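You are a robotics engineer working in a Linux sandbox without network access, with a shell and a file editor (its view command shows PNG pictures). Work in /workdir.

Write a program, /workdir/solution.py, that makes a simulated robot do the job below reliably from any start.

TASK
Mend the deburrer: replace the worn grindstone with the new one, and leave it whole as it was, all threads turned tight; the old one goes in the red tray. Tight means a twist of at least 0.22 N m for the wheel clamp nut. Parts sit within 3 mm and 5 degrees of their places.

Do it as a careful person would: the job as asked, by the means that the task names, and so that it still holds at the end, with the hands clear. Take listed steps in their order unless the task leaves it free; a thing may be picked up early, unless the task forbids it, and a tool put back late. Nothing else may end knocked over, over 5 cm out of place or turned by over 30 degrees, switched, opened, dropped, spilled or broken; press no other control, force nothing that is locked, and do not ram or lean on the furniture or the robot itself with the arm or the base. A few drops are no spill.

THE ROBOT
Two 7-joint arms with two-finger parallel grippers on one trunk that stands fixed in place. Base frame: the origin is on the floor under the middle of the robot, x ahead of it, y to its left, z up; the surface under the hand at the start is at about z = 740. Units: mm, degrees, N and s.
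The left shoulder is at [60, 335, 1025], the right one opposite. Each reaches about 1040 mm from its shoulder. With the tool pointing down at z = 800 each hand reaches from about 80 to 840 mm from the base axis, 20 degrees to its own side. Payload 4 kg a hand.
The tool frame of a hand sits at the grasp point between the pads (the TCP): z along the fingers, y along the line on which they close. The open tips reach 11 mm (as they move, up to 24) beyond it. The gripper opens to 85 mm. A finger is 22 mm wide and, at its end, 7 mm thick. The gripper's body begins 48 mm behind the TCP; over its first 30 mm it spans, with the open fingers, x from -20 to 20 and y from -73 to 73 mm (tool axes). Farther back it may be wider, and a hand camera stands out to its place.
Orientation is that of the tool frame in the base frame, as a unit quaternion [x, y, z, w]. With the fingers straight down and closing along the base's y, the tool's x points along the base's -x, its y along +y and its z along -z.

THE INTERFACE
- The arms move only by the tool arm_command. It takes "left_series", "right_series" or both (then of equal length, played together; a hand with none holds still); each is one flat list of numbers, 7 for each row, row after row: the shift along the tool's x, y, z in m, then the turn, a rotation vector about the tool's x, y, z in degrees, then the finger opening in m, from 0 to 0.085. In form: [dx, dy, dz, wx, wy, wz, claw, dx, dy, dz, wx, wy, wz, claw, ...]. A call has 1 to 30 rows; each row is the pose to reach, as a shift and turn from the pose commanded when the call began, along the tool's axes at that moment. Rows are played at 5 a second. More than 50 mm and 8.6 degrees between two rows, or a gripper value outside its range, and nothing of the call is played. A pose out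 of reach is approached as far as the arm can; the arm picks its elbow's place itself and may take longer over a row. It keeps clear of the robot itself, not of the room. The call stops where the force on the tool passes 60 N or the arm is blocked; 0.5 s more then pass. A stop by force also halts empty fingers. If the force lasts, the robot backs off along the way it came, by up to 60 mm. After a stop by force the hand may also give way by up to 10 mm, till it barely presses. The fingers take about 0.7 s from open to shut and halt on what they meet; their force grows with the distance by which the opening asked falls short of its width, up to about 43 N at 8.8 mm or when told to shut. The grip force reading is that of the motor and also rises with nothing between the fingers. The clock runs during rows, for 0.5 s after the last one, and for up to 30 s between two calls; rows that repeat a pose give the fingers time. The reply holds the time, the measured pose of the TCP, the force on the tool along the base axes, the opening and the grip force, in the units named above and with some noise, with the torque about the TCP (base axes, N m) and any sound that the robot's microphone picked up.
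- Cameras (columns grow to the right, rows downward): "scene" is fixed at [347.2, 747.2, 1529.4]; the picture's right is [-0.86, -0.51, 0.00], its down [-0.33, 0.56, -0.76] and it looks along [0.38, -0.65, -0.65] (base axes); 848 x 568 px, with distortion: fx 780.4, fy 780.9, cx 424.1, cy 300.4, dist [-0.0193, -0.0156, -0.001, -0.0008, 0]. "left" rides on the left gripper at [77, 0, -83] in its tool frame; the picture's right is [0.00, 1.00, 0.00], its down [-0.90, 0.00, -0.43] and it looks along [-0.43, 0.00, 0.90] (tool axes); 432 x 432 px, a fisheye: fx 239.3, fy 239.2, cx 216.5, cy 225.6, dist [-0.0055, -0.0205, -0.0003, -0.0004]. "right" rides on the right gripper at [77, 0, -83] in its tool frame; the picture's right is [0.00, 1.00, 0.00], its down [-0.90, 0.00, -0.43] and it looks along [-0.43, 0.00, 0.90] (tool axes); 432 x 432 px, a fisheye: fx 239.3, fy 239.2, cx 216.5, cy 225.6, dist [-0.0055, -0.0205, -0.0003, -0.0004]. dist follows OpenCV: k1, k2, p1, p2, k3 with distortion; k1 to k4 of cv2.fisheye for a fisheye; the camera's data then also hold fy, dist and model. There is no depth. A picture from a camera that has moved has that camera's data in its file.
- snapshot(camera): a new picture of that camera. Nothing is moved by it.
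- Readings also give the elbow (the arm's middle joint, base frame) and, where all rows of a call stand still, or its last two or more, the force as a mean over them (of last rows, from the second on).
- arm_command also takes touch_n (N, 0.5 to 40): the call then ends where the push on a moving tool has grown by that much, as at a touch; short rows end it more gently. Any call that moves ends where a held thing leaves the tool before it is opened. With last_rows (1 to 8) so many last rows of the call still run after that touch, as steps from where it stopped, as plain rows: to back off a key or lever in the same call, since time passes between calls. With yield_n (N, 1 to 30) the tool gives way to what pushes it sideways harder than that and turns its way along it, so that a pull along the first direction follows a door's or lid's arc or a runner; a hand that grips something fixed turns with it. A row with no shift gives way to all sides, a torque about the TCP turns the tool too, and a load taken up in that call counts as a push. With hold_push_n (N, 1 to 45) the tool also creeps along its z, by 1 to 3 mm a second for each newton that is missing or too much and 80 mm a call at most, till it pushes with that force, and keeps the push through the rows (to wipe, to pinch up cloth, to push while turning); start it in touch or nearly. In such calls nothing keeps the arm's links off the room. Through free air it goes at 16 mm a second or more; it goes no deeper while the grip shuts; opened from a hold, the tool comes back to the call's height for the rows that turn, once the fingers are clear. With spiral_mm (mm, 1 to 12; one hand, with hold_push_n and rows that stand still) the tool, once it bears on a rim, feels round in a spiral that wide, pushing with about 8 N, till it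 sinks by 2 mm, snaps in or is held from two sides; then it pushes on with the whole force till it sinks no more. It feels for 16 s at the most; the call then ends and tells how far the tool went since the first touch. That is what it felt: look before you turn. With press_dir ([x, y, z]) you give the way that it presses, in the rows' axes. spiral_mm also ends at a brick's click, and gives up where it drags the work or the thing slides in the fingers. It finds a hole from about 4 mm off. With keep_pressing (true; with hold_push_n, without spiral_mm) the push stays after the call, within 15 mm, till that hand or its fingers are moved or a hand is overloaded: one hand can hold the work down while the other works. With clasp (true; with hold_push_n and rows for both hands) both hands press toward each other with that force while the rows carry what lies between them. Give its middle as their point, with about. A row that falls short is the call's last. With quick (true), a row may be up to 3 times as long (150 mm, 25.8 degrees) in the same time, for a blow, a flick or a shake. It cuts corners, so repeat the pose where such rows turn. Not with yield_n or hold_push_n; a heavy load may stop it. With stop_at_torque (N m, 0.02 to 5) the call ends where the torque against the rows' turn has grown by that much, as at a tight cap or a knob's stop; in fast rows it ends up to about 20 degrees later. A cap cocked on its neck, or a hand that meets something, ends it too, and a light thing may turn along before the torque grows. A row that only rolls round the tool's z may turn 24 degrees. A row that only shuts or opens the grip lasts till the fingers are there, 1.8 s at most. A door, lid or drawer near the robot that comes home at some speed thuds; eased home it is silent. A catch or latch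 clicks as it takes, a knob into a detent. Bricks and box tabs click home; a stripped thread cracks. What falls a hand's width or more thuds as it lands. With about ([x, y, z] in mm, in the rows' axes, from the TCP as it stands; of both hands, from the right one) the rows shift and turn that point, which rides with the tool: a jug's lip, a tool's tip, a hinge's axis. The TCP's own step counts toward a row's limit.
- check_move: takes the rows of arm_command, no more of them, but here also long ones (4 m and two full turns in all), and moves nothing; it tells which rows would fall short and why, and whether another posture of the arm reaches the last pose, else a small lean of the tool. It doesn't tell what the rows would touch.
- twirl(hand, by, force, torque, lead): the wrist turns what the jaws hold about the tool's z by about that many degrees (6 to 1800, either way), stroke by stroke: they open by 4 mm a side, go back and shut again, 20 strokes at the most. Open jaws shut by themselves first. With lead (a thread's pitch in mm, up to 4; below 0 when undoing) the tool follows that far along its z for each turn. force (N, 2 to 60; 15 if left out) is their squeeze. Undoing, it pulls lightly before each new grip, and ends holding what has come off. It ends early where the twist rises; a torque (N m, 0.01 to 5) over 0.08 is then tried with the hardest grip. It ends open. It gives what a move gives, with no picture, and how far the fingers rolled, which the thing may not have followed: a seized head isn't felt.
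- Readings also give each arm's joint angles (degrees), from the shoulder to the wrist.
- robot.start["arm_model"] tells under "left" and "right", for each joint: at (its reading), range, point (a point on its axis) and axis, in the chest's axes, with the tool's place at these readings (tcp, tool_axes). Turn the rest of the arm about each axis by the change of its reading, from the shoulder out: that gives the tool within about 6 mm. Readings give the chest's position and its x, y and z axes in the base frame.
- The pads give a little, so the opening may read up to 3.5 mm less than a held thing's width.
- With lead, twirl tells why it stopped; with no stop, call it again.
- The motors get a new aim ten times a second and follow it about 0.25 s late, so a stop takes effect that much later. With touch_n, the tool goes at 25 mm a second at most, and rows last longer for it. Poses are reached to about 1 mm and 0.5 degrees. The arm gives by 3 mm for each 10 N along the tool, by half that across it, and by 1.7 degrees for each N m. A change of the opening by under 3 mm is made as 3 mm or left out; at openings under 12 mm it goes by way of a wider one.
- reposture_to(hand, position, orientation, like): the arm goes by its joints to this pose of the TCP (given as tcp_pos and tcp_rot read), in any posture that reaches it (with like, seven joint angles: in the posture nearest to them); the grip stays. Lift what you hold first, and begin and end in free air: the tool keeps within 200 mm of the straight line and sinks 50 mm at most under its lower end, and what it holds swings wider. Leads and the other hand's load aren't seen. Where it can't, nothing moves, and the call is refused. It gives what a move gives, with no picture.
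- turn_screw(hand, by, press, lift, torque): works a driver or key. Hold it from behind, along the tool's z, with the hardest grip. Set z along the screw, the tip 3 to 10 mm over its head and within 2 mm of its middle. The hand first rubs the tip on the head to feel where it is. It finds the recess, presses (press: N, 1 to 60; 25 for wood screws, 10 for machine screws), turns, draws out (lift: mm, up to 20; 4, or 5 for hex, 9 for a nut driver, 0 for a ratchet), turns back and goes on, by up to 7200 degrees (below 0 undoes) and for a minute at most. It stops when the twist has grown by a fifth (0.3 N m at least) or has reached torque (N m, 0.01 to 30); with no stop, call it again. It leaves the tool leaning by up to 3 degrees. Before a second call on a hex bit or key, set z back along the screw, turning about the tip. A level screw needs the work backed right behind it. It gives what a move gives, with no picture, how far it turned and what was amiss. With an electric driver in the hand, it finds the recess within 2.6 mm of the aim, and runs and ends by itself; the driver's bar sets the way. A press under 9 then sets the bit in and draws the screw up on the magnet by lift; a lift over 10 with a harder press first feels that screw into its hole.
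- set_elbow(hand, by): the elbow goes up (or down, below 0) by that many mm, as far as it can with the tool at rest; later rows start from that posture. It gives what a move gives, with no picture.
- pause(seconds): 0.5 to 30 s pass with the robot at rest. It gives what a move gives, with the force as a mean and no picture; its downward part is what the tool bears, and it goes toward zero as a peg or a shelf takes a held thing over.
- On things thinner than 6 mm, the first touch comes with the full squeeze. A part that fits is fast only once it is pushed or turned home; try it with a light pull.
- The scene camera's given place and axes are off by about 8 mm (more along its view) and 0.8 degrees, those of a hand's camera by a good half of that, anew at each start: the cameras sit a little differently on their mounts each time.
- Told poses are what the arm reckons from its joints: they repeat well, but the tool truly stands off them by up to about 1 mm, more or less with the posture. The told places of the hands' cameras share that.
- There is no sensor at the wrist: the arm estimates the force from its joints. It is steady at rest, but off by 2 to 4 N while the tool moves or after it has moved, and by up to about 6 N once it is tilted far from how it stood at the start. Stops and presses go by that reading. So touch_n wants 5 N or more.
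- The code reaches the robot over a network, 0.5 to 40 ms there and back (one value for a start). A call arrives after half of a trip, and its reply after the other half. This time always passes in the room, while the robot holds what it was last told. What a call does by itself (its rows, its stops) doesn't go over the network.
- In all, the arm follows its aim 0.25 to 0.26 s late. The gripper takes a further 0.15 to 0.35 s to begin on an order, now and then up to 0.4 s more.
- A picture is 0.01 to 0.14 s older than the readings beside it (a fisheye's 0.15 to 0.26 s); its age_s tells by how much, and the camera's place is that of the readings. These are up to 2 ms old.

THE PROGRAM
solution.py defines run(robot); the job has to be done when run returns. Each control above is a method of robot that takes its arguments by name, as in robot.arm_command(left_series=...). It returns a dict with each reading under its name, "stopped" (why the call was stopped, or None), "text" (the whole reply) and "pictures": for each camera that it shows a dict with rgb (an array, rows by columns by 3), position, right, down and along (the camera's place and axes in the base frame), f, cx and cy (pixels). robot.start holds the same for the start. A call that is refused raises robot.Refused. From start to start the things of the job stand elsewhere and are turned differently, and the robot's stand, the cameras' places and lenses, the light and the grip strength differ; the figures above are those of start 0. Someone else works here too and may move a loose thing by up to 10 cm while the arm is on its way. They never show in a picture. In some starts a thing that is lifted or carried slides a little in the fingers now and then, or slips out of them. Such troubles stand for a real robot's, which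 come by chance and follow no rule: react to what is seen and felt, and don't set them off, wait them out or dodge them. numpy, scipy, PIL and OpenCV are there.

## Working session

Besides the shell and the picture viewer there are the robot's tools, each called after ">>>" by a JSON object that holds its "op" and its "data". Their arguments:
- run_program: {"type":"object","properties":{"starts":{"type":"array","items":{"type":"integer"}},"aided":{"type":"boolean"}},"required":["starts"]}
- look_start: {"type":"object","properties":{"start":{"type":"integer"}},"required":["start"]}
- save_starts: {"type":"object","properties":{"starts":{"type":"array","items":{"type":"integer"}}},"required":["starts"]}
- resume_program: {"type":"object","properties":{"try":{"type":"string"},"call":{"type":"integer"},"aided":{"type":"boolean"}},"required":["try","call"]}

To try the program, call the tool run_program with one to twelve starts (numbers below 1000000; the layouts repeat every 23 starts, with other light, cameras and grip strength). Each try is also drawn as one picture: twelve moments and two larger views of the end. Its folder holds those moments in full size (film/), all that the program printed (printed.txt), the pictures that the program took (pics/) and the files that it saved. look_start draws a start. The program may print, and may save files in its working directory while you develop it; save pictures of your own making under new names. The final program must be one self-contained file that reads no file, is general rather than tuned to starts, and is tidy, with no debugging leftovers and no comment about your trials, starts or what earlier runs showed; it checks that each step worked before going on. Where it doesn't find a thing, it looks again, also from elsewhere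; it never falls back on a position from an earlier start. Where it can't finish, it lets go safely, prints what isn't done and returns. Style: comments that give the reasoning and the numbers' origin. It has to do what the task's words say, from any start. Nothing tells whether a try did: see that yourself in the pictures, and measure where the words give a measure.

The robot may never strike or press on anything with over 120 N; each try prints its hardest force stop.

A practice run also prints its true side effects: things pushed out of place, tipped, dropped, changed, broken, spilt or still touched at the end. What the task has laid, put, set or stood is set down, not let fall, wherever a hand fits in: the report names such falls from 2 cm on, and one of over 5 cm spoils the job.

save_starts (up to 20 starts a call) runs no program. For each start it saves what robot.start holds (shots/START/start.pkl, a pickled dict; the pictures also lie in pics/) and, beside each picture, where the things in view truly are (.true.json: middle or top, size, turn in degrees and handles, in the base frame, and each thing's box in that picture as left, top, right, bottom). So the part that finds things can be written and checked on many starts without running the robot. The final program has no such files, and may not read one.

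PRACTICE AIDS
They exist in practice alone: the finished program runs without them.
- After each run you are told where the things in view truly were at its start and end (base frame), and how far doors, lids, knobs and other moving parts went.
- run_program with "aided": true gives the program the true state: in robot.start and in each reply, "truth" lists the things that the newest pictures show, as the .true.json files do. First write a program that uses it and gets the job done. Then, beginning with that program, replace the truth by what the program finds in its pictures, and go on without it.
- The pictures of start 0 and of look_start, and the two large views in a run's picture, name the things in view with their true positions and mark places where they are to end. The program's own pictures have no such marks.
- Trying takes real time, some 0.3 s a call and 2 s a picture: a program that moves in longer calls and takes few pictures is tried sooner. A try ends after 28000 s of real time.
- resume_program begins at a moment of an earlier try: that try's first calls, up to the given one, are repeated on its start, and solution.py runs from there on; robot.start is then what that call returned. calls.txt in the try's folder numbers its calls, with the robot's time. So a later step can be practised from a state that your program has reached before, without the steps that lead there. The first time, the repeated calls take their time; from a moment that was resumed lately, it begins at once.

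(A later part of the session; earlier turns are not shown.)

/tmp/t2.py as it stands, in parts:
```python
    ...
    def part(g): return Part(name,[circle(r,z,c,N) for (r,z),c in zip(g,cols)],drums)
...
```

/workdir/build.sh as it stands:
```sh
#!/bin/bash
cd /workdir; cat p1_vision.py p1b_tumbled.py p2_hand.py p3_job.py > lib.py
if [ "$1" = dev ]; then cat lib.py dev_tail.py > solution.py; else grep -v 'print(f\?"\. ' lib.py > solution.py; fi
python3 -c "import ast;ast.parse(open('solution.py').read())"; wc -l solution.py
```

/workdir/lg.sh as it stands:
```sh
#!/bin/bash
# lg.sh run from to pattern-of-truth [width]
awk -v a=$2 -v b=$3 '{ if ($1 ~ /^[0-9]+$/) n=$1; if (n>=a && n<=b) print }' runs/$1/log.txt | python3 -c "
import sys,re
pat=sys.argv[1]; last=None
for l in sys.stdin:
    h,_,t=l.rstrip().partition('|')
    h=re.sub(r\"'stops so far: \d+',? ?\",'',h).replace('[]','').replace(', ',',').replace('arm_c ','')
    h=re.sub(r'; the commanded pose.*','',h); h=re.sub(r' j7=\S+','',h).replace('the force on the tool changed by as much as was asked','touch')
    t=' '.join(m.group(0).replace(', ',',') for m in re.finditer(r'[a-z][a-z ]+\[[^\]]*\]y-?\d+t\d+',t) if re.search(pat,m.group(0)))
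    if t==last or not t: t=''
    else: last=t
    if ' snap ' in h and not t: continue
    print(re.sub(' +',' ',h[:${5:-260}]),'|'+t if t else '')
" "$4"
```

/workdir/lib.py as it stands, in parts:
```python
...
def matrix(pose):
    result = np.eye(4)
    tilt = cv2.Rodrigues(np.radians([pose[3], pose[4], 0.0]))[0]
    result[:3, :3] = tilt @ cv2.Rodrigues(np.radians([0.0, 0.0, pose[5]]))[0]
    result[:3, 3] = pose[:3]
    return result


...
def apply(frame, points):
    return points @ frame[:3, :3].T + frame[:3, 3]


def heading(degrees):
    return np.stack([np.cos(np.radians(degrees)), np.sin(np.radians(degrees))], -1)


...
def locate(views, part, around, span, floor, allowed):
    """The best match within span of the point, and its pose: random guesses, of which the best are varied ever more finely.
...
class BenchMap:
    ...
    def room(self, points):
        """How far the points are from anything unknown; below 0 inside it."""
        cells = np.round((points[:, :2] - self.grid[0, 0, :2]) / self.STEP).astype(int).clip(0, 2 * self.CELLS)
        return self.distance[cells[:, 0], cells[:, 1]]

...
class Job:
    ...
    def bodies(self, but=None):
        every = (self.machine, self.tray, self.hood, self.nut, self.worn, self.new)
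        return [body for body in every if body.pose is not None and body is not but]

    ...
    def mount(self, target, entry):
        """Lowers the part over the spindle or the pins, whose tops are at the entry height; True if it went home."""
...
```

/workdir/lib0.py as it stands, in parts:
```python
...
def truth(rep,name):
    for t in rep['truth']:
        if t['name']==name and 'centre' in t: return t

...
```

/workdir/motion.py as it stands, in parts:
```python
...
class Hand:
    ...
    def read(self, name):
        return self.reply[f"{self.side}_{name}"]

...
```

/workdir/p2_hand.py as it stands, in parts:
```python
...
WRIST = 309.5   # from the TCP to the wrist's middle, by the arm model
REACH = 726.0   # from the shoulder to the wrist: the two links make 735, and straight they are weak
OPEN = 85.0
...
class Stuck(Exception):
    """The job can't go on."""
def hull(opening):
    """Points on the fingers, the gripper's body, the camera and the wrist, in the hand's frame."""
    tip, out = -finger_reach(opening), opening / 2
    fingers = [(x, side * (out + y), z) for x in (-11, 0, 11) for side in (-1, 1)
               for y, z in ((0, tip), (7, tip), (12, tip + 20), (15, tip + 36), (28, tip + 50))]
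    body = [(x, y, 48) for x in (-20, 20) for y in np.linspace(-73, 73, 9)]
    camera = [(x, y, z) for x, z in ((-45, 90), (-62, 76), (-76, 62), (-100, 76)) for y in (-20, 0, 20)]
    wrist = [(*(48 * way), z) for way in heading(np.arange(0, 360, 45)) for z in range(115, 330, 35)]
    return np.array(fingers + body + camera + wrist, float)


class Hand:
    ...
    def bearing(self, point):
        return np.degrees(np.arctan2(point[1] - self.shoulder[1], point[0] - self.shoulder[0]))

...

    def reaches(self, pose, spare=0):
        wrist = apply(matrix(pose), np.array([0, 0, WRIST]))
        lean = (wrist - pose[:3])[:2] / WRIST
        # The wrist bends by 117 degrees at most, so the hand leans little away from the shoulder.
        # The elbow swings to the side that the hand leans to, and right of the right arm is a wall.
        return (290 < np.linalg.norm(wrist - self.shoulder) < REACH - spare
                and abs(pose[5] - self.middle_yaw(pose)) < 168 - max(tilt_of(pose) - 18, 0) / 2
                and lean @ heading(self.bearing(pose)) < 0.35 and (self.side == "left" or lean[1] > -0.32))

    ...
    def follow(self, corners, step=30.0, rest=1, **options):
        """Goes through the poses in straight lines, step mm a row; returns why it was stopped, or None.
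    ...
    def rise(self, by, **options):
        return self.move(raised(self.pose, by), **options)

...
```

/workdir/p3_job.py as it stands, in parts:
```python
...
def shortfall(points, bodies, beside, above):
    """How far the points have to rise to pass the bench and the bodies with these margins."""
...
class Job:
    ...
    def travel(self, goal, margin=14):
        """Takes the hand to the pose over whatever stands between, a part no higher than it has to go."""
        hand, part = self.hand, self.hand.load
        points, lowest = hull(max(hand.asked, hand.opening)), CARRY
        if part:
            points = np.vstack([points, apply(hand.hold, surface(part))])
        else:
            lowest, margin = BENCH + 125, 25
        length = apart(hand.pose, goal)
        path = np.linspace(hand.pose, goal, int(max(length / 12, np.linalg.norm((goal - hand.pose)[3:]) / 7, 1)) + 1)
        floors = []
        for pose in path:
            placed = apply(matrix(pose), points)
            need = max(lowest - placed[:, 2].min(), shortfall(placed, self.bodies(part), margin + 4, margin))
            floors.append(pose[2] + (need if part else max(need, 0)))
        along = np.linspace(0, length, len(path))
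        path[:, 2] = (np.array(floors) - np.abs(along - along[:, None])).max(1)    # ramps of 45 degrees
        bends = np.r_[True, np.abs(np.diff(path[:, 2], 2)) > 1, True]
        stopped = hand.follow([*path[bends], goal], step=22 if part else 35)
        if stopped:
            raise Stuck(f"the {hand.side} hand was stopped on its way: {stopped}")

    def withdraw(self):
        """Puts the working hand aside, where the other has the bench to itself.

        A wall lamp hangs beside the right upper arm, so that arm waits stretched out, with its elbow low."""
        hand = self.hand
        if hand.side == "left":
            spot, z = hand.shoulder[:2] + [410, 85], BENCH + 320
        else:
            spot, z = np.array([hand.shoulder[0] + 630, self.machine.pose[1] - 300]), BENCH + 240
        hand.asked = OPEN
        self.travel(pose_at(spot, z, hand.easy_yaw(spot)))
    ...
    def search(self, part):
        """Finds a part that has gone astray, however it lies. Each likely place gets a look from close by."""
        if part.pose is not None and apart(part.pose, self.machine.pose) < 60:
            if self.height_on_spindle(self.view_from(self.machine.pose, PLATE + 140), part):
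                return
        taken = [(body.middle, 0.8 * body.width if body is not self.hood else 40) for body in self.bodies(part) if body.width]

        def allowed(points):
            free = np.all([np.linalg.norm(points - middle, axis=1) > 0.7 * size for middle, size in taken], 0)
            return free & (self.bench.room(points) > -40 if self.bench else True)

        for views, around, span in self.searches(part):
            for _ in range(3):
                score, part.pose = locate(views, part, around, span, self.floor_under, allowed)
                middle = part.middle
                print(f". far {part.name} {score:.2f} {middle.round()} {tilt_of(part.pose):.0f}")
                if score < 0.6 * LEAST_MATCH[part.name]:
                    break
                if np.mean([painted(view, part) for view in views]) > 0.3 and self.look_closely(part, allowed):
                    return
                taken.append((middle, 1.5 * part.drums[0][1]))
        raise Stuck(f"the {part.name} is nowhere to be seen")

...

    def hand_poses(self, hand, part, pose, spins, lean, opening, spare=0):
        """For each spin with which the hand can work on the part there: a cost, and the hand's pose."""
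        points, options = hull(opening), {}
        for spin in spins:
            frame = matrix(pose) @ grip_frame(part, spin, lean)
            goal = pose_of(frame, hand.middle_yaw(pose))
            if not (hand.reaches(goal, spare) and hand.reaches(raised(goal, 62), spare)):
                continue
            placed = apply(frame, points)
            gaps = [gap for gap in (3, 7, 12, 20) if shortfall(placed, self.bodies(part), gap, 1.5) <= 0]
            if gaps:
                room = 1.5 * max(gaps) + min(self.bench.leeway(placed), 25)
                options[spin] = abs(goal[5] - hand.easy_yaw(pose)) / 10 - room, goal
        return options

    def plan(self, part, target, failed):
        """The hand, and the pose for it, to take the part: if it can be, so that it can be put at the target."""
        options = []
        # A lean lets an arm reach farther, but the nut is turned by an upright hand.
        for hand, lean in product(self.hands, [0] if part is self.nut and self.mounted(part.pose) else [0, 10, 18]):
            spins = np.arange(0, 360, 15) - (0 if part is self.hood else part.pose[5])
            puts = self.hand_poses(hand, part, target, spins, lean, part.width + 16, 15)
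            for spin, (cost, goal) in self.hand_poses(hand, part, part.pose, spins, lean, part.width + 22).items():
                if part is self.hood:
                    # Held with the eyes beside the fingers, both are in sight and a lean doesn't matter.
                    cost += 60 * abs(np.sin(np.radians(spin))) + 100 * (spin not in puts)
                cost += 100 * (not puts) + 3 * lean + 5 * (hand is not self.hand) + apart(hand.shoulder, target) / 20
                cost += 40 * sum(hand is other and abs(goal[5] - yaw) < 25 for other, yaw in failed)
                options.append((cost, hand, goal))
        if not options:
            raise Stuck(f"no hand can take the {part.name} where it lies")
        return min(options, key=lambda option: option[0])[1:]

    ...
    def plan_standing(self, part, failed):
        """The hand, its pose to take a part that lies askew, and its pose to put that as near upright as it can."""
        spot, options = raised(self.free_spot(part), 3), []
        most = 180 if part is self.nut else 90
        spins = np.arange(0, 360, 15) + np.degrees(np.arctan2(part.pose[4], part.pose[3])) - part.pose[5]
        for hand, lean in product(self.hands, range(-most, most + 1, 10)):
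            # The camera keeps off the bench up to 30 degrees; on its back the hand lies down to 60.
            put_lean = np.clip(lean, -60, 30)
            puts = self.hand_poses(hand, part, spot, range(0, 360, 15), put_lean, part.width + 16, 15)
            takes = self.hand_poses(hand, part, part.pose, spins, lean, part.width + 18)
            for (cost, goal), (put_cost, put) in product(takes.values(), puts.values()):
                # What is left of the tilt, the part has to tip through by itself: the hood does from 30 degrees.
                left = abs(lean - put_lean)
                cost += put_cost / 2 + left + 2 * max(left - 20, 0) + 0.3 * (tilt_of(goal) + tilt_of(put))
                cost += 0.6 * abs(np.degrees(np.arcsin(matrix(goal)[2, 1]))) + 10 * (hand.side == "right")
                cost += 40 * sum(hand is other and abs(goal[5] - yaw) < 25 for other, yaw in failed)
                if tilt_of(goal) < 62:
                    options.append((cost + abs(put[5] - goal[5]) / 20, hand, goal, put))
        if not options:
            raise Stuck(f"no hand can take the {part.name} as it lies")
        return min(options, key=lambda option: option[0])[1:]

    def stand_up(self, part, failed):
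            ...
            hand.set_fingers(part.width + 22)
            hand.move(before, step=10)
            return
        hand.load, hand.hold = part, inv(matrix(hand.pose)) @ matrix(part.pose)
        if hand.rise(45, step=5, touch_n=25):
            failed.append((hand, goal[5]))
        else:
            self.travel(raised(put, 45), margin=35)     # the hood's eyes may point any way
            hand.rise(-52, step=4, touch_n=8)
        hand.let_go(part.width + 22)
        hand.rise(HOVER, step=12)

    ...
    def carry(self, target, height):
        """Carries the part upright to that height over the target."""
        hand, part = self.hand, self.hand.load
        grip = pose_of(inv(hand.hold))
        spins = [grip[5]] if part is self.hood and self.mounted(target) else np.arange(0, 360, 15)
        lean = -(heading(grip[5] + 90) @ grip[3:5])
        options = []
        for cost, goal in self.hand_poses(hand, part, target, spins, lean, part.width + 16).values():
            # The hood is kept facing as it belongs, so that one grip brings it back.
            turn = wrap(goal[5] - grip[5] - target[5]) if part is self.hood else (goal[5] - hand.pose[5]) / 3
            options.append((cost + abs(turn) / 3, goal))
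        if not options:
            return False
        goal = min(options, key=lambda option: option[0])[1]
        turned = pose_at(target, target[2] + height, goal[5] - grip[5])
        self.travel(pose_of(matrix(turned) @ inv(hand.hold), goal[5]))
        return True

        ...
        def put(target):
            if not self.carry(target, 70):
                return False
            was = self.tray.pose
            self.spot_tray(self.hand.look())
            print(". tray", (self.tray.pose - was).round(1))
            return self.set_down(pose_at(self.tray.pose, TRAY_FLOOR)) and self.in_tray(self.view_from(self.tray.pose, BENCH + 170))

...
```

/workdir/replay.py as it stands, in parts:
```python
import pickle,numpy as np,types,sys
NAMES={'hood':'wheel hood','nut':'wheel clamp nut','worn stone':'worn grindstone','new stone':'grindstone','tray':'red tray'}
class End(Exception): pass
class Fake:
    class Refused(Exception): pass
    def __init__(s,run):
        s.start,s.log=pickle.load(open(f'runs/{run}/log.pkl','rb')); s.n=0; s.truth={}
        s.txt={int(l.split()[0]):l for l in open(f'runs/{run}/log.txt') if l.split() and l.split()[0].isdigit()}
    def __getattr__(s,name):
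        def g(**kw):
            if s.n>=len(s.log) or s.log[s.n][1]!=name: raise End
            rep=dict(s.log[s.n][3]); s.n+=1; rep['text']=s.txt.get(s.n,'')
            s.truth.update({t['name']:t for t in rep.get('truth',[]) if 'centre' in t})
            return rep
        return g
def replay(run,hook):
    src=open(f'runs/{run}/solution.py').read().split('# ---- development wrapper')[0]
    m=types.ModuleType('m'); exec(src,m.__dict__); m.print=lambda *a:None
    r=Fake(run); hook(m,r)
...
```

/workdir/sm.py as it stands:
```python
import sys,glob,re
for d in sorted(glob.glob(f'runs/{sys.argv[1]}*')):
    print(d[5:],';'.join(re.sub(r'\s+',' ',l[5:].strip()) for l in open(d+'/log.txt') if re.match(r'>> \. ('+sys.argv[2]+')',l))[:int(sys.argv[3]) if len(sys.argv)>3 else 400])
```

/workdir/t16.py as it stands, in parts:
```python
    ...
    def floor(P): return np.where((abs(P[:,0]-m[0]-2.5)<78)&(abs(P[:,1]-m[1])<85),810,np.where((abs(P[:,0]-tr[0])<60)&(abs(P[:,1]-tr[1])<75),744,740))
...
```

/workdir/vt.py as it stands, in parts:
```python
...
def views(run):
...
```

```bash
cd /workdir && python3 sm.py 024 'far|near|stand up|got|still' 1700 | sed 's/\. / /g;s/\.\]/]/g;s/\[ /[/g'; python3 ev.py 024_start6 024_start7 024_start8 024_start9 | cut -c1-150 | grep -v 'slipped\|dropping'
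```

```text
024_start10 far nut 0.29 [580 249 775] 143;near nut 0.19 [596 261 780] 42;far nut 0.28 [656 -27 824] 101;near nut 0.22 [643 -59 830] 106;far nut 0.28 [410 -48 751] 173;near nut 0.38 [409 -48 756] 99;stand up nut left [421 -51 768 5 18 163] [461 -35 768 -52 30 60];still there 0.49;got [-0.1 -0.8 -0 -0.1 -0 -0.2] 29.0;far nut 0.54 [457 -42 751] 4;near nut 0.51 [458 -42 749] 4;far worn stone 0.59 [630 -117 752] 1;near worn stone 0.46 [630 -117 751] 1;far new stone 0.65 [675 218 752] 4;near new stone 0.57 [675 218 752] 5
024_start11 far hood 0.41 [415 98 782] 93;near hood 0.31 [414 100 780] 89;stand up hood left [435 63 794 16 9 120] [493 190 831 -52 30 60];still there 0.48;got [-0.2 0.1 -0.4 0 -0.4 -0.3] 23.7;far hood 0.60 [496 195 782] 2;near hood 0.57 [494 194 783] 1;far nut 0.38 [721 189 760] 87;near nut 0.31 [720 190 753] 18;stand up nut left [722 186 771 8 5 91] [457 4 772 -3 10 15];still there 0.34;got [-0.2 0 0.8 -0.1 -0.1 -0.1] 36.8;far nut 0.61 [420 45 751] 171;near nut 0.46 [420 45 752] 173;stand up nut left [418 35 768 44 -9 85] [461 14 768 -52 30 60];still there 0.00;far nut 0.60 [380 -40 751] 169;near nut 0.43 [382 -38 750] 170;stand up nut left [390 -36 767 -11 39 199] [461 14 768 -52 30 60];still there 0.41;got [0.3 0.3 -0.2 -0.1 0.1 0 ] 35.6;far nut 0.38 [470 -26 762] 103;near nut 0.27 [470 -26 762] 107;stand up nut left [458 -37 771 25 -27 43] [461 14 768 -52 30 60];still there 0.49;got [-0.1 0.3 -0.2 0.1 0.1 -0.4] 35.2;far nut 0.59 [455 1 751] 2;near nut 0.53 [455 1 752] 2;far worn stone 0.63 [708 18 821] 3;near worn stone 0.56 [708 18 822] 2;far new stone 0.60 [727 3 823] 4;near new stone 0.56 [727 4 822] 4
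024_start12 far hood 0.32 [828 -232 774] 74;near hood 0.44 [828 -233 771] 75;stand up hood right [794 -203 788 -36 -41 -41] [375 -179 834 -0 20 0];still there 0.29;got [0.5 0.2 0.1 -0.2 -0.3 0.2] 24.0;far hood 0.57 [372 -180 782] 4;near hood 0.55 [372 -178 781] 2;far nut 0.29 [784 37 757] 153;near nut 0.33 [792 36 760] 71;stand up nut left [794 36 776 -2 -19 175] [392 40 768 -52 30 60];still there 0.38;got [0.1 -0.2 0.5 0.2 -0.2 0.1] 0.0;far nut 0.34 [636 -107 780] 70;near nut 0.17 [605 -102 825] 128;far nut 0.33 [636 -67 779] 70;near nut 0.15 [648 -66 768] 113;far nut 0.33 [638 -131 789] 115;near nut 0.16 [643 -143 755] 107;far nut 0.26 [491 -104 824] 101;near nut 0.17 [491 -75 830] 92;far nut 0.25 [794 8 774] 131;near nut 0.20 [808 28 757] 116;far nut 0.25 [806 31 761] 132;near nut 0.31 [808 57 758] 112;stand up nut left [793 57 766 1 -32 1] [392 40 768 -52 30 60];still there 0.26;got [-0 0.5 0.3 0.2 -0 0.1] 0.0;far nut 0.27 [820 330 754] 101;near nut 0.29 [836 312 781] 98;stand up nut left [839 312 793 -3 -22 171] [392 40 768 -52 30 60];still there 0.31;got [-0 -0.2 0.4 0 -0.2 0.2] 0.0;far nut 0.29 [879 -21 756] 102;near nut 0.18 [896 -44 763] 91;far nut 0.25 [841 -13 772] 99;near nut 0.17 [857 -34 792] 88;far nut 0.23 [841 -16 755] 96;near nut 0.18 [857 -34 792] 88;far nut 0.36 [267 1 756] 129;near nut 0.35 [270 1 756] 103;stand up nut right [286 1 766 -0 33 -179] [380 40 768 -52 -30 -240];still there 0.53;got [-0.3 -0 0.5 0.3 0.3 0.1] 29.2;far nut 0.55 [386 28 749] 4;near nut 0.50 [387 29 751] 5;far worn stone 0
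024_start5 far hood 0.58 [896 -81 770] 79;near hood 0.41 [894 -78 776] 74;stand up hood left [851 -72 798 -24 -26 13] [479 -120 833 -35 35 45];still there 0.50;got [-0.1 0.1 -0.5 -0.2 -0.1 -0.2] 24.1;far hood 0.55 [470 -131 782] 4;near hood 0.52 [469 -133 784] 2;far nut 0.33 [374 -124 750] 7;near nut 0.34 [375 -121 758] 101;stand up nut left [373 -134 769 21 -2 84] [477 -117 768 -52 30 60];still there 0.52;got [-0.1 -0.1 0.1 0.2 0.2 0.2] 29.7;far nut 0.57 [473 -125 754] 3;near nut 0.54 [473 -126 750] 6;far worn stone 0.59 [636 -266 757] 5;near worn stone 0.57 [634 -267 755] 5;far new stone 0.64 [589 231 753] 6;near new stone 0.56 [590 231 751] 6;far new stone 0.59 [682 -87 834] 32;near new stone 0.54 [681 -88 835] 33;stand up new stone left [680 -85 850 -7 -9 4] [512 -66 767 8 -29 15];still there 0.49;got [0.6 -0.1 0.6 0.2 -0.2 -0.2] 56.0;far new stone 0.65 [521 -64 754] 7;near new stone 0.58 [520 -65 751] 6;far new stone 0.64 [521 -60 753] 7;near new stone 0.56 [520 -60 751] 4
024_start6 far nut 0.58 [254 -46 752] 173;near nut 0.48 [255 -46 751] 171;stand up nut left [263 -47 767 -1 41 185] [364 -22 768 -42 42 45];still there 0.38;got [0.1 0.4 -0.7 0.1 -0.2 -0.2] 34.7;far nut 0.37 [348 -38 759] 101;near nut 0.30 [348 -38 758] 104;stand up nut left [338 -47 769 16 -18 42] [364 -22 768 -42 42 45];still there 0.50;got [-0.1 0.3 0.7 -0 -0.2 0 ] 28.8;far nut 0.58 [355 -29 752] 3;near nut 0.10 [385 -45 770] 83;far nut 0.28 [475 -219 776] 126;near nut 0.16 [477 -240 776] 115;far nut 0.27 [487 -234 757] 127;near nut 0.15 [502 -250 763] 101;far nut 0.54 [406 -60 751] 8;near nut 0.52 [404 -60 751] 2;far worn stone 0.51 [595 -228 771] 46;near worn stone 0.43 [595 -227 772] 48;stand up worn stone left [585 -227 785 2 -38 3] [309 18 769 -0 10 0];still there 0.52;got [0.2 -0.1 0.9 0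 0.2 0.1] 55.6;far worn stone 0.64 [305 18 750] 4;near worn stone 0.61 [305 17 751] 1;far new stone 0.42 [521 -16 840] 89;near new stone 0.43 [522 -17 839] 87
024_start7 far nut 0.50 [800 82 749] 176;near nut 0.49 [799 83 752] 174;stand up nut left [798 90 770 -33 -10 293] [449 -36 768 -52 -30 120];still there 0.42;got [-0.7 -0.2 1.1 -0.4 0.1 0.2] 34.7;far nut 0.72 [798 104 753] 169;near nut 0.50 [797 102 753] 176;stand up nut left [796 114 767 -53 -8 98] [450 -51 770 21 -21 45];still there 0.45;got [-0.3 -0.1 0.2 0 -0.1 0 ] 35.6;far nut 0.33 [464 -43 759] 77;near nut 0.32 [465 -43 759] 101;stand up nut left [477 -29 766 -40 33 51] [450 -51 770 21 -21 45]
024_start8 far hood 0.35 [775 -37 779] 136;near hood 0.39 [774 -38 781] 138
024_start9 far hood 0.51 [891 -74 775] 82;near hood 0.44 [891 -73 775] 83;stand up hood left [850 -93 790 -1 -43 46] [465 -90 833 -25 43 30];still there 0.52;got [-0.1 0.1 -0.3 -0.1 -0.2 0 ] 24.1;far hood 0.56 [779 -79 778] 1;near hood 0.52 [773 -81 786] 2;far nut 0.29 [898 60 762] 54;near nut 0.30 [910 57 785] 159;stand up nut left [898 54 786 5 -51 29] [494 91 768 -52 30 60];still there 0.08;far nut 0.31 [909 57 785] 155;near nut 0.33 [910 57 783] 159;stand up nut left [898 50 784 20 -52 39] [494 91 768 -52 30 60];still there 0.08;far nut 0.29 [892 236 766] 87;near nut 0.31 [890 221 795] 94;stand up nut left [892 220 807 -2 -26 175] [494 91 768 -52 30 60];still there 0.41;got [0.3 -0.1 -0.1 0.1 -0.4 -0.1] 0.0;far nut 0.22 [899 69 755] 112;near nut 0.25 [899 66 755] 117
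024_start6
   434
   143 TILT wheel clamp nut [346.0, -41.0, 800.0] 1->44
   144 MOVED wheel clamp nut [346.0, -41.0, 800.0](seen 143)->[254.0, -47.0, 750.0] tilt 180 yaw -93.0->-73.0
   173 TILT wheel clamp nut [351.0, -34.0, 806.0] 180->79
   175 MOVED wheel clamp nut [351.0, -34.0, 759.0](seen 174)->[348.0, -38.0, 757.0] tilt 101 yaw 130.0->136.0
   203 TILT wheel clamp nut [355.0, -30.0, 798.0] 100->16
   205 TILT wheel clamp nut [356.0, -29.0, 750.0] 15->0
   217 MOVED wheel clamp nut [366.0, -36.0, 750.0](seen 216)->[404.0, -60.0, 750.0] tilt 0 yaw 120.0->117.0
   309 TILT worn grindstone [595.0, -227.0, 771.0] 0->48
   339 TILT worn grindstone [305.0, 18.0, 797.0] 48->2
   408 TILT grindstone [534.0, -36.0, 882.0] 0->6
   409 MOVED grindstone [534.0, -36.0, 882.0](seen 408)->[521.0, -16.0, 838.0] tilt 90 yaw -11.0->69.0
   Stopped: no hand can take the new stone as it lies. Not done: fit the new stone.
024_start7
   232
   147 TILT wheel clamp nut [657.0, -38.0, 884.0] 0->23
   148 MOVED wheel clamp nut [657.0, -38.0, 884.0](seen 147)->[800.0, 83.0, 750.0] tilt 180 yaw -90.0->158.0
   180 STOP stopped in row 5 (left hand): the held thing left the tool; the commanded pose is now the measured one
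   180 MOVED wheel clamp nut [799.0, 82.0, 794.0](seen 179)->[798.0, 103.0, 750.0] tilt 180 yaw 157.0->155.0
   207 TILT wheel clamp nut [474.0, -34.0, 807.0] 180->98
   210 TILT wheel clamp nut [467.0, -44.0, 757.0] 96->101
   230 STOP stopped in row 23 (left hand): the force on the tool passed its limit at 60 N (the readings are from after the
   Stopped: the left hand was stopped on its way: stopped in row 23 (left hand): the force on the tool passed its limit at 60 N (t
024_start8
   92
   66 TILT wheel hood [654.0, -39.0, 911.0] 0->5
   67 MOVED wheel hood [654.0, -39.0, 911.0](seen 66)->[774.0, -37.0, 781.0] tilt 141 yaw -90.0->-34.0
   Stopped: no hand can take the hood as it lies. Not done: take the hood off, take the nut off, put the worn stone in the tray, f
024_start9
   321
   66 TILT wheel hood [659.0, -47.0, 911.0] 0->5
   67 MOVED wheel hood [659.0, -47.0, 911.0](seen 66)->[891.0, -73.0, 777.0] tilt 83 yaw -90.0->-60.0
   98 MOVED wheel hood [890.0, -73.0, 777.0](seen 97)->[891.0, -73.0, 821.0] tilt 82 yaw -60.0->-60.0
   99 MOVED wheel hood [891.0, -73.0, 821.0](seen 98)->[738.0, -79.0, 932.0] tilt 53 yaw -60.0->-80.0
   100 MOVED wheel hood [738.0, -79.0, 932.0](seen 99)->[752.0, -70.0, 918.0] tilt 53 yaw -80.0->-80.0
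   101 MOVED wheel hood [752.0, -70.0, 918.0](seen 100)->[753.0, -70.0, 867.0] tilt 53 yaw -80.0->-80.0
   102 MOVED wheel hood [753.0, -70.0, 867.0](seen 101)->[775.0, -80.0, 783.0] tilt 0 yaw -80.0->-71.0
   227 MOVED wheel clamp nut [658.0, -63.0, 877.0](seen 226)->[681.0, -143.0, 757.0] tilt 101 yaw -88.0->-118.0
   298 MOVED deburrer leaflet [960.0, 203.0, 873.0](seen 297)->[983.0, 203.0, 873.0] tilt 0 yaw -84.0->-87.0
   Stopped: no hand can take the nut as it lies. Not done: take the nut off, put the worn stone in the tray, fit the new stone.
```

```bash
cd /workdir && ./lg.sh 024_start7 226 232 'nut' 420 | cut -c1-420; ./lg.sh 024_start9 96 103 'hood' 420 | cut -c1-420; grep -c "out of reach" runs/024*/log.txt; grep -c leant runs/024*/log.txt; ./lg.sh 024_start6 204 219 'nut' 150 | cut -c1-200
```

```text
227 433.1 l [464.0,-43.1,838.6] [-0.1,0.0,162.1] F[0.7,2.4,0.1] w85.1 e[181,12,1273]  
>> . near nut 0.32 [465. -43. 759.] 101 
>> . stand up nut left [477. -29. 766. -40. 33. 51.] [450. -51. 770. 21. -21. 45.] 
230 442.1 l [503.9,4.7,815.9] [-39.9,32.9,50.2] F[1.0,-1.0,0.7] w85.1 e[419,214,1211] ['stops so far: 1,the hardest at 60 N','stopped in row 23 (left hand): the force on the tool passed its limit at 60 N (the readings are from after the stop) 
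>> Stopped: the left hand was stopped on its way: stopped in row 23 (left hand): the force on the tool passed its limit at 60 N (the readings are from after the stop) 
231 443.4 l [503.9,4.7,816.1] [-39.7,33.0,50.2] F[1.1,-0.9,0.6] w85.1 e[419,214,1211] ['stops so far: 1,the hardest at 60 N']  
232 445.5 l [503.6,4.4,1000.9] [-39.7,33.0,50.2] F[1.7,-1.1,0.3] w85.1 e[365,232,1298] ['stops so far: 1,the hardest at 60 N']  
96 152.3 l [849.9,-92.3,790.3] [-1.2,-42.7,45.8] F[-1.4,-0.1,-0.7] w46.2 e[402,99,1106] {'touch_n': 10}  |wheel hood[891,-73,777]y-60t83
97 154.2 l [849.9,-93.1,790.1] [-1.2,-42.7,45.8] F[-2.1,-0.1,-1.0] w24.1 e[402,99,1105]  |wheel hood[890,-73,777]y-60t83
>> . got [-0.1 0.1 -0.3 -0.1 -0.2 0. ] 24.1 
98 156.8 l [850.1,-93.3,834.9] [-1.1,-42.5,45.9] F[-1.8,0.2,-3.4] w24.1 e[399,103,1127] {'touch_n': 25}  |wheel hood[891,-73,821]y-60t82
99 160.0 l [708.5,-90.9,967.7] [-9.9,-11.3,39.7] F[-0.2,0.4,-1.4] w24.1 e[400,127,1168] ['left hand out of reach,approached as far as the arm can: row 13 (row 13: joint 4 at its end (1 is at the shoulder); short by 19.0 mm and 3.0 degrees)']  |wheel hood[738,-79,932]y-80t53
100 161.3 l [722.1,-81.6,953.6] [-10.3,-11.4,39.8] F[-0.8,1.4,-1.7] w24.1 e[407,134,1160]  |wheel hood[752,-70,918]y-80t53
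101 164.6 l [723.6,-82.5,902.9] [-10.2,-11.1,39.6] F[-0.7,1.3,-1.5] w24.1 e[402,145,1185] {'touch_n': 8}  |wheel hood[753,-70,867]y-80t53
102 166.3 l [723.5,-82.5,902.9] [-10.0,-11.2,40.1] F[-0.5,-0.3,-0.3] w45.9 e[402,145,1185]  |wheel hood[775,-80,783]y-71t0
103 167.9 l [722.9,-81.6,946.8] [-10.0,-11.2,40.1] F[-0.5,0.1,-0.3] w45.9 e[407,132,1158]  
runs/024_start10/log.txt:0
runs/024_start11/log.txt:0
runs/024_start12/log.txt:5
runs/024_start5/log.txt:0
runs/024_start6/log.txt:1
runs/024_start7/log.txt:0
runs/024_start8/log.txt:1
runs/024_start9/log.txt:5
runs/024_start10/log.txt:0
runs/024_start11/log.txt:0
runs/024_start12/log.txt:0
runs/024_start5/log.txt:0
runs/024_start6/log.txt:0
runs/024_start7/log.txt:0
runs/024_start8/log.txt:0
runs/024_start9/log.txt:0
204 393.2 l [363.7,-21.6,768.7] [-42.9,42.8,44.9] F[-2.9,-0.5,3.7] w28.8 e[444,287,1191] {'touch_n': 8} ["stopped in row 14 (left hand): touch 
205 395.1 l [363.7,-21.6,768.8] [-42.9,42.8,44.9] F[-2.5,-0.7,2.9] w52.4 e[444,287,1191]  
206 396.7 l [363.5,-21.6,813.8] [-42.9,42.8,44.9] F[-4.6,-1.4,2.9] w52.4 e[428,293,1226]  
207 401.2 l [356.8,-29.8,970.0] [-0.1,-0.1,-25.9] F[-1.1,0.3,-0.2] w85.1 e[211,221,1402]  
210 405.8 l [356.8,-28.8,969.8] [0.1,0.2,64.0] F[-0.9,0.2,-0.4] w85.1 e[178,195,1405]  
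213 410.6 l [356.6,-28.6,970.3] [-0.2,-0.3,154.5] F[-1.6,0.6,0.0] w85.1 e[144,169,1404]  
>> . far nut 0.58 [355. -29. 752.] 3 
216 419.6 l [355.1,-29.3,830.8] [0.0,0.1,-26.1] F[-0.7,0.1,1.3] w85.1 e[261,174,1360]  
217 420.3 l [355.2,-29.1,831.3] [0.0,0.1,-26.1] F[-0.7,0.1,1.0] w85.1 e[261,175,1360]  
```

View /workdir/runs/024_start7/film.png

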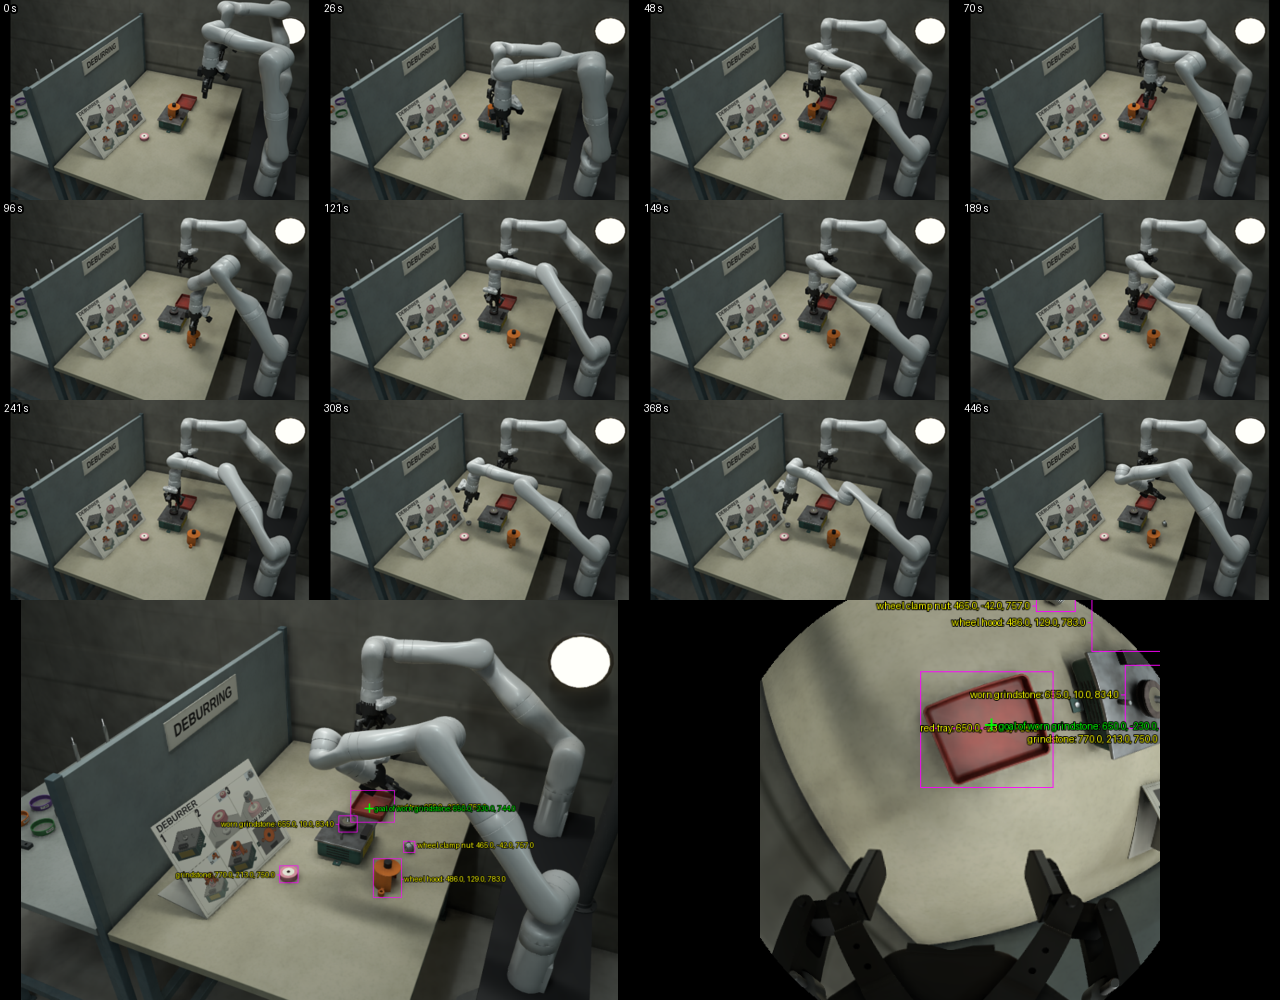

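```bash
cd /workdir && cat > t17.py <<'E'
"""bench room at the far candidates of dropper runs, with their true error"""
from replay import *
import glob,pickle,os
S=[]
for run in sys.argv[1:]:
    out=[]
    def hook(m,r):
        f=m.locate
        def g(views,part,around,span,floor,allowed):
            res=f(views,part,around,span,floor,allowed)
            if span>100:
                job=floor.__self__; mid=m.apply(m.matrix(res[1]),np.array([0,0,part.height/2])); t=r.truth[NAMES[part.name]]
                e=np.linalg.norm(mid-t['centre'])
                out.append(f"{part.name[:3]}{'+' if e<15 else '-'}{res[0]:.2f}r{job.bench.room(mid[None])[0]:.0f}z{mid[2]-floor(mid[None])[0]:.0f}")
                if not S or S[-1][0][0].lens is not views[0].lens:
                    S.append(([type('V',(),{})() for v in views],))
                    S[-1][0][0].lens=views[0].lens
                    D.append((run,r.n,part.name,np.array(around),span,t,[(v.lens,v.hand.copy(),v.opening,v.mount.copy()) for v in views],{b.name:b.pose.copy() for b in job.bodies(part)},job.bench.grid,job.bench.distance))
            return res
        m.locate=g
    D=[]
    try: replay(run,hook)
    except Exception as e: print(run,repr(e))
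    pickle.dump(D,open(f'/tmp/far_{run}.pkl','wb'))
    print(run,*out)
E
export OMP_NUM_THREADS=1 OPENBLAS_NUM_THREADS=1
python3 t17.py 024_start9 024_start5 024_start6 024_start7 & python3 t17.py 024_start12 024_start10 024_start11 024_start8; wait
```

```text
024_start9 hoo+0.51r53z35 hoo+0.56r118z38 nut-0.29r-30z22 nut-0.31r-40z45 nut-0.29r-38z26 nut-0.22r-34z15
024_start5 hoo+0.58r99z30 hoo+0.55r141z42 nut+0.33r50z10 nut+0.57r145z14 wor+0.59r265z13 new+0.64r233z13 new+0.59r191z24 new+0.65r187z14 new+0.64r191z13
024_start6 nut+0.58r31z12 nut+0.37r118z19 nut+0.58r126z12 nut-0.28r197z36 nut-0.27r186z17 nut+0.54r176z11 wor+0.51r278z27 wor+0.64r76z10 new+0.42r185z30
024_start7 nut+0.50r31z9 nut+0.72r34z13 nut+0.33r134z19
024_start12 hoo+0.32r172z34 hoo+0.57r138z42 nut-0.29r-15z17 nut-0.34r150z40 nut-0.33r134z39 nut-0.33r157z49 nut-0.26r256z14 nut-0.25r-31z34 nut-0.25r-40z21 nut-0.27r-21z14 nut-0.29r-31z16 nut-0.25r-38z32 nut-0.23r-38z15 nut+0.36r42z16 nut+0.55r157z9 wor+0.53r252z29 wor+0.66r264z9 new+0.65r96z12 new+0.61r272z23 new+0.63r264z9
024_start10 nut-0.29r244z35 nut-0.28r214z14 nut+0.28r84z11 nut+0.54r130z11 wor+0.59r275z12 new+0.65r187z12
024_start11 hoo+0.41r88z42 hoo+0.60r164z42 nut+0.38r141z20 nut+0.61r92z11 nut+0.60r53z11 nut+0.38r141z22 nut+0.59r126z11 wor+0.63r195z11 new+0.60r182z13
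024_start8 hoo+0.35r53z39
```

```bash
cd /workdir && python3 - <<'E'
def sub(f,a,b):
    s=open(f).read(); assert s.count(a)==1,(f,a,s.count(a)); open(f,'w').write(s.replace(a,b))
sub('p2_hand.py',"body = [(x, y, 48) for x in (-20, 20) for y in np.linspace(-73, 73, 9)]","body = list(product((-20, 20), np.linspace(-73, 73, 13), (48, 63, 78)))")
sub('p2_hand.py',"""    def reaches(self, pose, spare=0):
        wrist = apply(matrix(pose), np.array([0, 0, WRIST]))
        lean = (wrist - pose[:3])[:2] / WRIST
""","""    def stretch(self, pose):
        return np.linalg.norm(apply(matrix(pose), np.array([0, 0, WRIST])) - self.shoulder)

    def reaches(self, pose, spare=0):
        lean = matrix(pose)[:2, 2]
""")
sub('p2_hand.py',"290 < np.linalg.norm(wrist - self.shoulder) < REACH - spare","290 < self.stretch(pose) < REACH - spare")
sub('p3_job.py',"""        floors = []
        for pose in path:
            placed = apply(matrix(pose), points)
            need = max(lowest - placed[:, 2].min(), shortfall(placed, self.bodies(part), margin + 4, margin))
            floors.append(pose[2] + (need if part else max(need, 0)))
        along = np.linspace(0, length, len(path))
        path[:, 2] = (np.array(floors) - np.abs(along - along[:, None])).max(1)    # ramps of 45 degrees
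        bends = np.r_[True, np.abs(np.diff(path[:, 2], 2)) > 1, True]
        stopped = hand.follow([*path[bends], goal], step=22 if part else 35)
        if stopped:
            raise Stuck(f"the {hand.side} hand was stopped on its way: {stopped}")
""","""        along = np.linspace(0, length, len(path))
        for _ in range(4):
            floors = []
            for pose in path:
                placed = apply(matrix(pose), points)
                need = max(lowest - placed[:, 2].min(), shortfall(placed, self.bodies(part), margin + 4, margin))
                floors.append(pose[2] + (need if part else max(need, 0)))
            path[:, 2] = (np.array(floors) - np.abs(along - along[:, None])).max(1)    # ramps of 45 degrees
            beyond = np.array([hand.stretch(pose) - REACH for pose in path])
            if beyond.max() < 4:
                break
            path[:, :2] -= 1.2 * beyond.clip(0)[:, None] * heading(hand.bearing(path.T))
        bends = np.r_[True, np.linalg.norm(np.diff(path[:, :3], 2, axis=0), axis=1) > 1, True]
        stopped = hand.follow([*path[bends], goal], step=22 if part else 35)
        if stopped or np.linalg.norm((goal - hand.pose)[:3]) > 25:
            raise Stuck(f"the {hand.side} hand doesn't get to {goal[:3].round()}: {stopped or 'the arm falls short'}")
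""")
sub('p3_job.py',"""            return free & (self.bench.room(points) > -40 if self.bench else True)
""","""            # The leaflet has pictures of the parts on it, so only the bare bench counts.
            return free & (self.bench.room(points) > 5 if self.bench else True)
""")
sub('p3_job.py',"""            for _ in range(3):
                score, part.pose = locate(""","""            for _ in range(4):
                score, part.pose = locate(""")
sub('p3_job.py',"""    def hand_poses(self, hand, part, pose, spins, lean, opening, spare=0):
        \"\"\"For each spin with which the hand can work on the part there: a cost, and the hand's pose.\"\"\"
        points, options = hull(opening), {}
""","""    def hand_poses(self, hand, part, pose, spins, lean, points, spare=0):
        \"\"\"For each spin with which the hand, whose points these are, can work on the part there: a cost, and its pose.\"\"\"
        options = {}
""")
sub('p3_job.py',"spins, lean, part.width + 16, 15)","spins, lean, hull(part.width + 16), 15)")
sub('p3_job.py',"part.pose, spins, lean, part.width + 22)","part.pose, spins, lean, hull(part.width + 22))")
sub('p3_job.py',"put_lean, part.width + 16, 15)","put_lean, hull(part.width + 22), 15)")
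sub('p3_job.py',"part.pose, spins, lean, part.width + 18)","part.pose, spins, lean, way_in)")
sub('p3_job.py',"target, spins, lean, part.width + 16)","target, spins, lean, hull(part.width + 16))")
sub('p3_job.py',"""        most = 180 if part is self.nut else 90
""","""        most = 180 if part is self.nut else 90
        way_in = np.vstack([hull(part.width + 18), hull(part.width + 22) + [0, 0, 28], hull(OPEN) + [0, 0, 55]])
""")
sub('p3_job.py',"""            hand.rise(-52, step=4, touch_n=8)
""","""            hand.rise(put[2] - 7 - hand.pose[2], step=4, touch_n=8)
""")
E
./build.sh dev; cat t11.py; grep -h "out of reach" runs/024_start{6,8,12,9}/log.txt runs/02[01]*/log.txt | cut -c1-260 | sed 's/ F\[.*j7=/ j7=/;s/, approached as far as the arm can//'
```

```text
1509 solution.py
from lib import *
import pickle,time,sys
D=pickle.load(open('tumbled.pkl','rb'))
class R:
    start=pickle.load(open('shots/0/start.pkl','rb'))
for run,name,last,t,V,B in D:
    if t['tilt']==0: continue
    job=Job(R); views=[View(l,pose_of(h),o,m) for l,h,o,m in V]
    P={b.name:b for b in (job.machine,job.tray,job.hood,job.nut,job.worn,job.new)}
    for n,p in B.items(): P[n].pose=p
    job.bench=BenchMap(views[:3],job.machine,job.bodies()); job.bench.distance[:]=100
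    part=P[name]; c=np.array(t['centre'],float)
    s,part.pose=locate(views[3:],part,c,28,job.floor_under,lambda P:np.ones(len(P),bool))
    t0=time.time()
    try:
        h,g,p=job.plan_standing(part,[]); hold=inv(matrix(g))@matrix(part.pose)
        print(run,name,t['tilt'],c,h.side,g.round(),p.round(),'left',round(tilt_of(pose_of(matrix(p)@hold))),f'{time.time()-t0:.0f}s')
    except Stuck as e: print(run,name,t['tilt'],c,e)
143 258.2 arm_c l [336.0, -31.5, 814.6] [-32.2, -31.0, -98.2] j7=-114.8  ['left hand out of reach: row 7 (row 7: joint 4 at its end (1 is at the shoulder); short by 0.0 mm and 6.0 deg
92 136.0 arm_c r [772.5, -38.7, 972.3] [5.7, -13.3, 177.6] j7=-25.1  ['right hand out of reach: row 4 (row 4: joint 4 at its end (1 is at the shoulder); short by 28.0 mm and 0.0 degre
237 442.7 arm_c l [782.7, 38.5, 974.9] [-5.9, -15.2, 2.9] j7=155.2  ['left hand out of reach: row 3 (row 3: joint 4 at its end (1 is at the shoulder); short by 12.0 mm and 0.0 degrees)
240 444.9 arm_c l [781.6, 39.1, 982.3] [-6.2, -15.5, 2.9] j7=155.3  ['left hand out of reach: row 1 (row 1: joint 4 at its end (1 is at the shoulder); short by 17.0 mm and 0.0 degrees
315 601.2 arm_c r [791.3, 7.0, 970.3] [8.5, -18.8, 0.1] j7=154.6  ['right hand out of reach: row 3 (row 3: joint 4 at its end (1 is at the shoulder); short by 33.0 mm and 0.0 degrees
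325 624.9 arm_c l [803.9, 30.2, 1007.9] [-8.7, -20.6, 2.7] j7=155.1  ['left hand out of reach: row 3 (row 3: joint 4 at its end (1 is at the shoulder); short by 22.0 mm and 0.0 degrees
328 626.9 arm_c l [802.1, 31.6, 1016.1] [-8.7, -21.0, 2.8] j7=155.2  ['left hand out of reach: row 1 (row 1: joint 4 at its end (1 is at the shoulder); short by 11.0 mm and 0.0 degrees)
99 160.0 arm_c l [708.5, -90.9, 967.7] [-9.9, -11.3, 39.7] j7=107.5  ['left hand out of reach: row 13 (row 13: joint 4 at its end (1 is at the shoulder); short by 19.0 mm and 3.0 degr
104 168.9 arm_c l [722.6, -81.5, 951.1] [-10.2, -11.4, 39.8] j7=109.0  ['left hand out of reach: row 1 (row 1: joint 4 at its end (1 is at the shoulder); short by 19.0 mm and 0.0 degree
107 170.9 arm_c l [721.9, -80.5, 960.9] [-10.5, -11.6, 39.9] j7=109.0  ['left hand out of reach: row 1 (row 1: joint 4 at its end (1 is at the shoulder); short by 11.0 mm and 0.0 degre
110 173.0 arm_c l [719.9, -79.3, 971.3] [-10.6, -11.9, 39.9] j7=109.0  ['left hand out of reach: row 1 (row 1: joint 4 at its end (1 is at the shoulder); short by 22.0 mm and 0.0 degre
314 574.0 arm_c l [882.9, 74.2, 996.0] [-9.8, -30.6, 7.3] j7=155.5  ['left hand out of reach: row 3 (row 3: joint 4 at its end (1 is at the shoulder); short by 9.0 mm and 0.0 degrees)
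```

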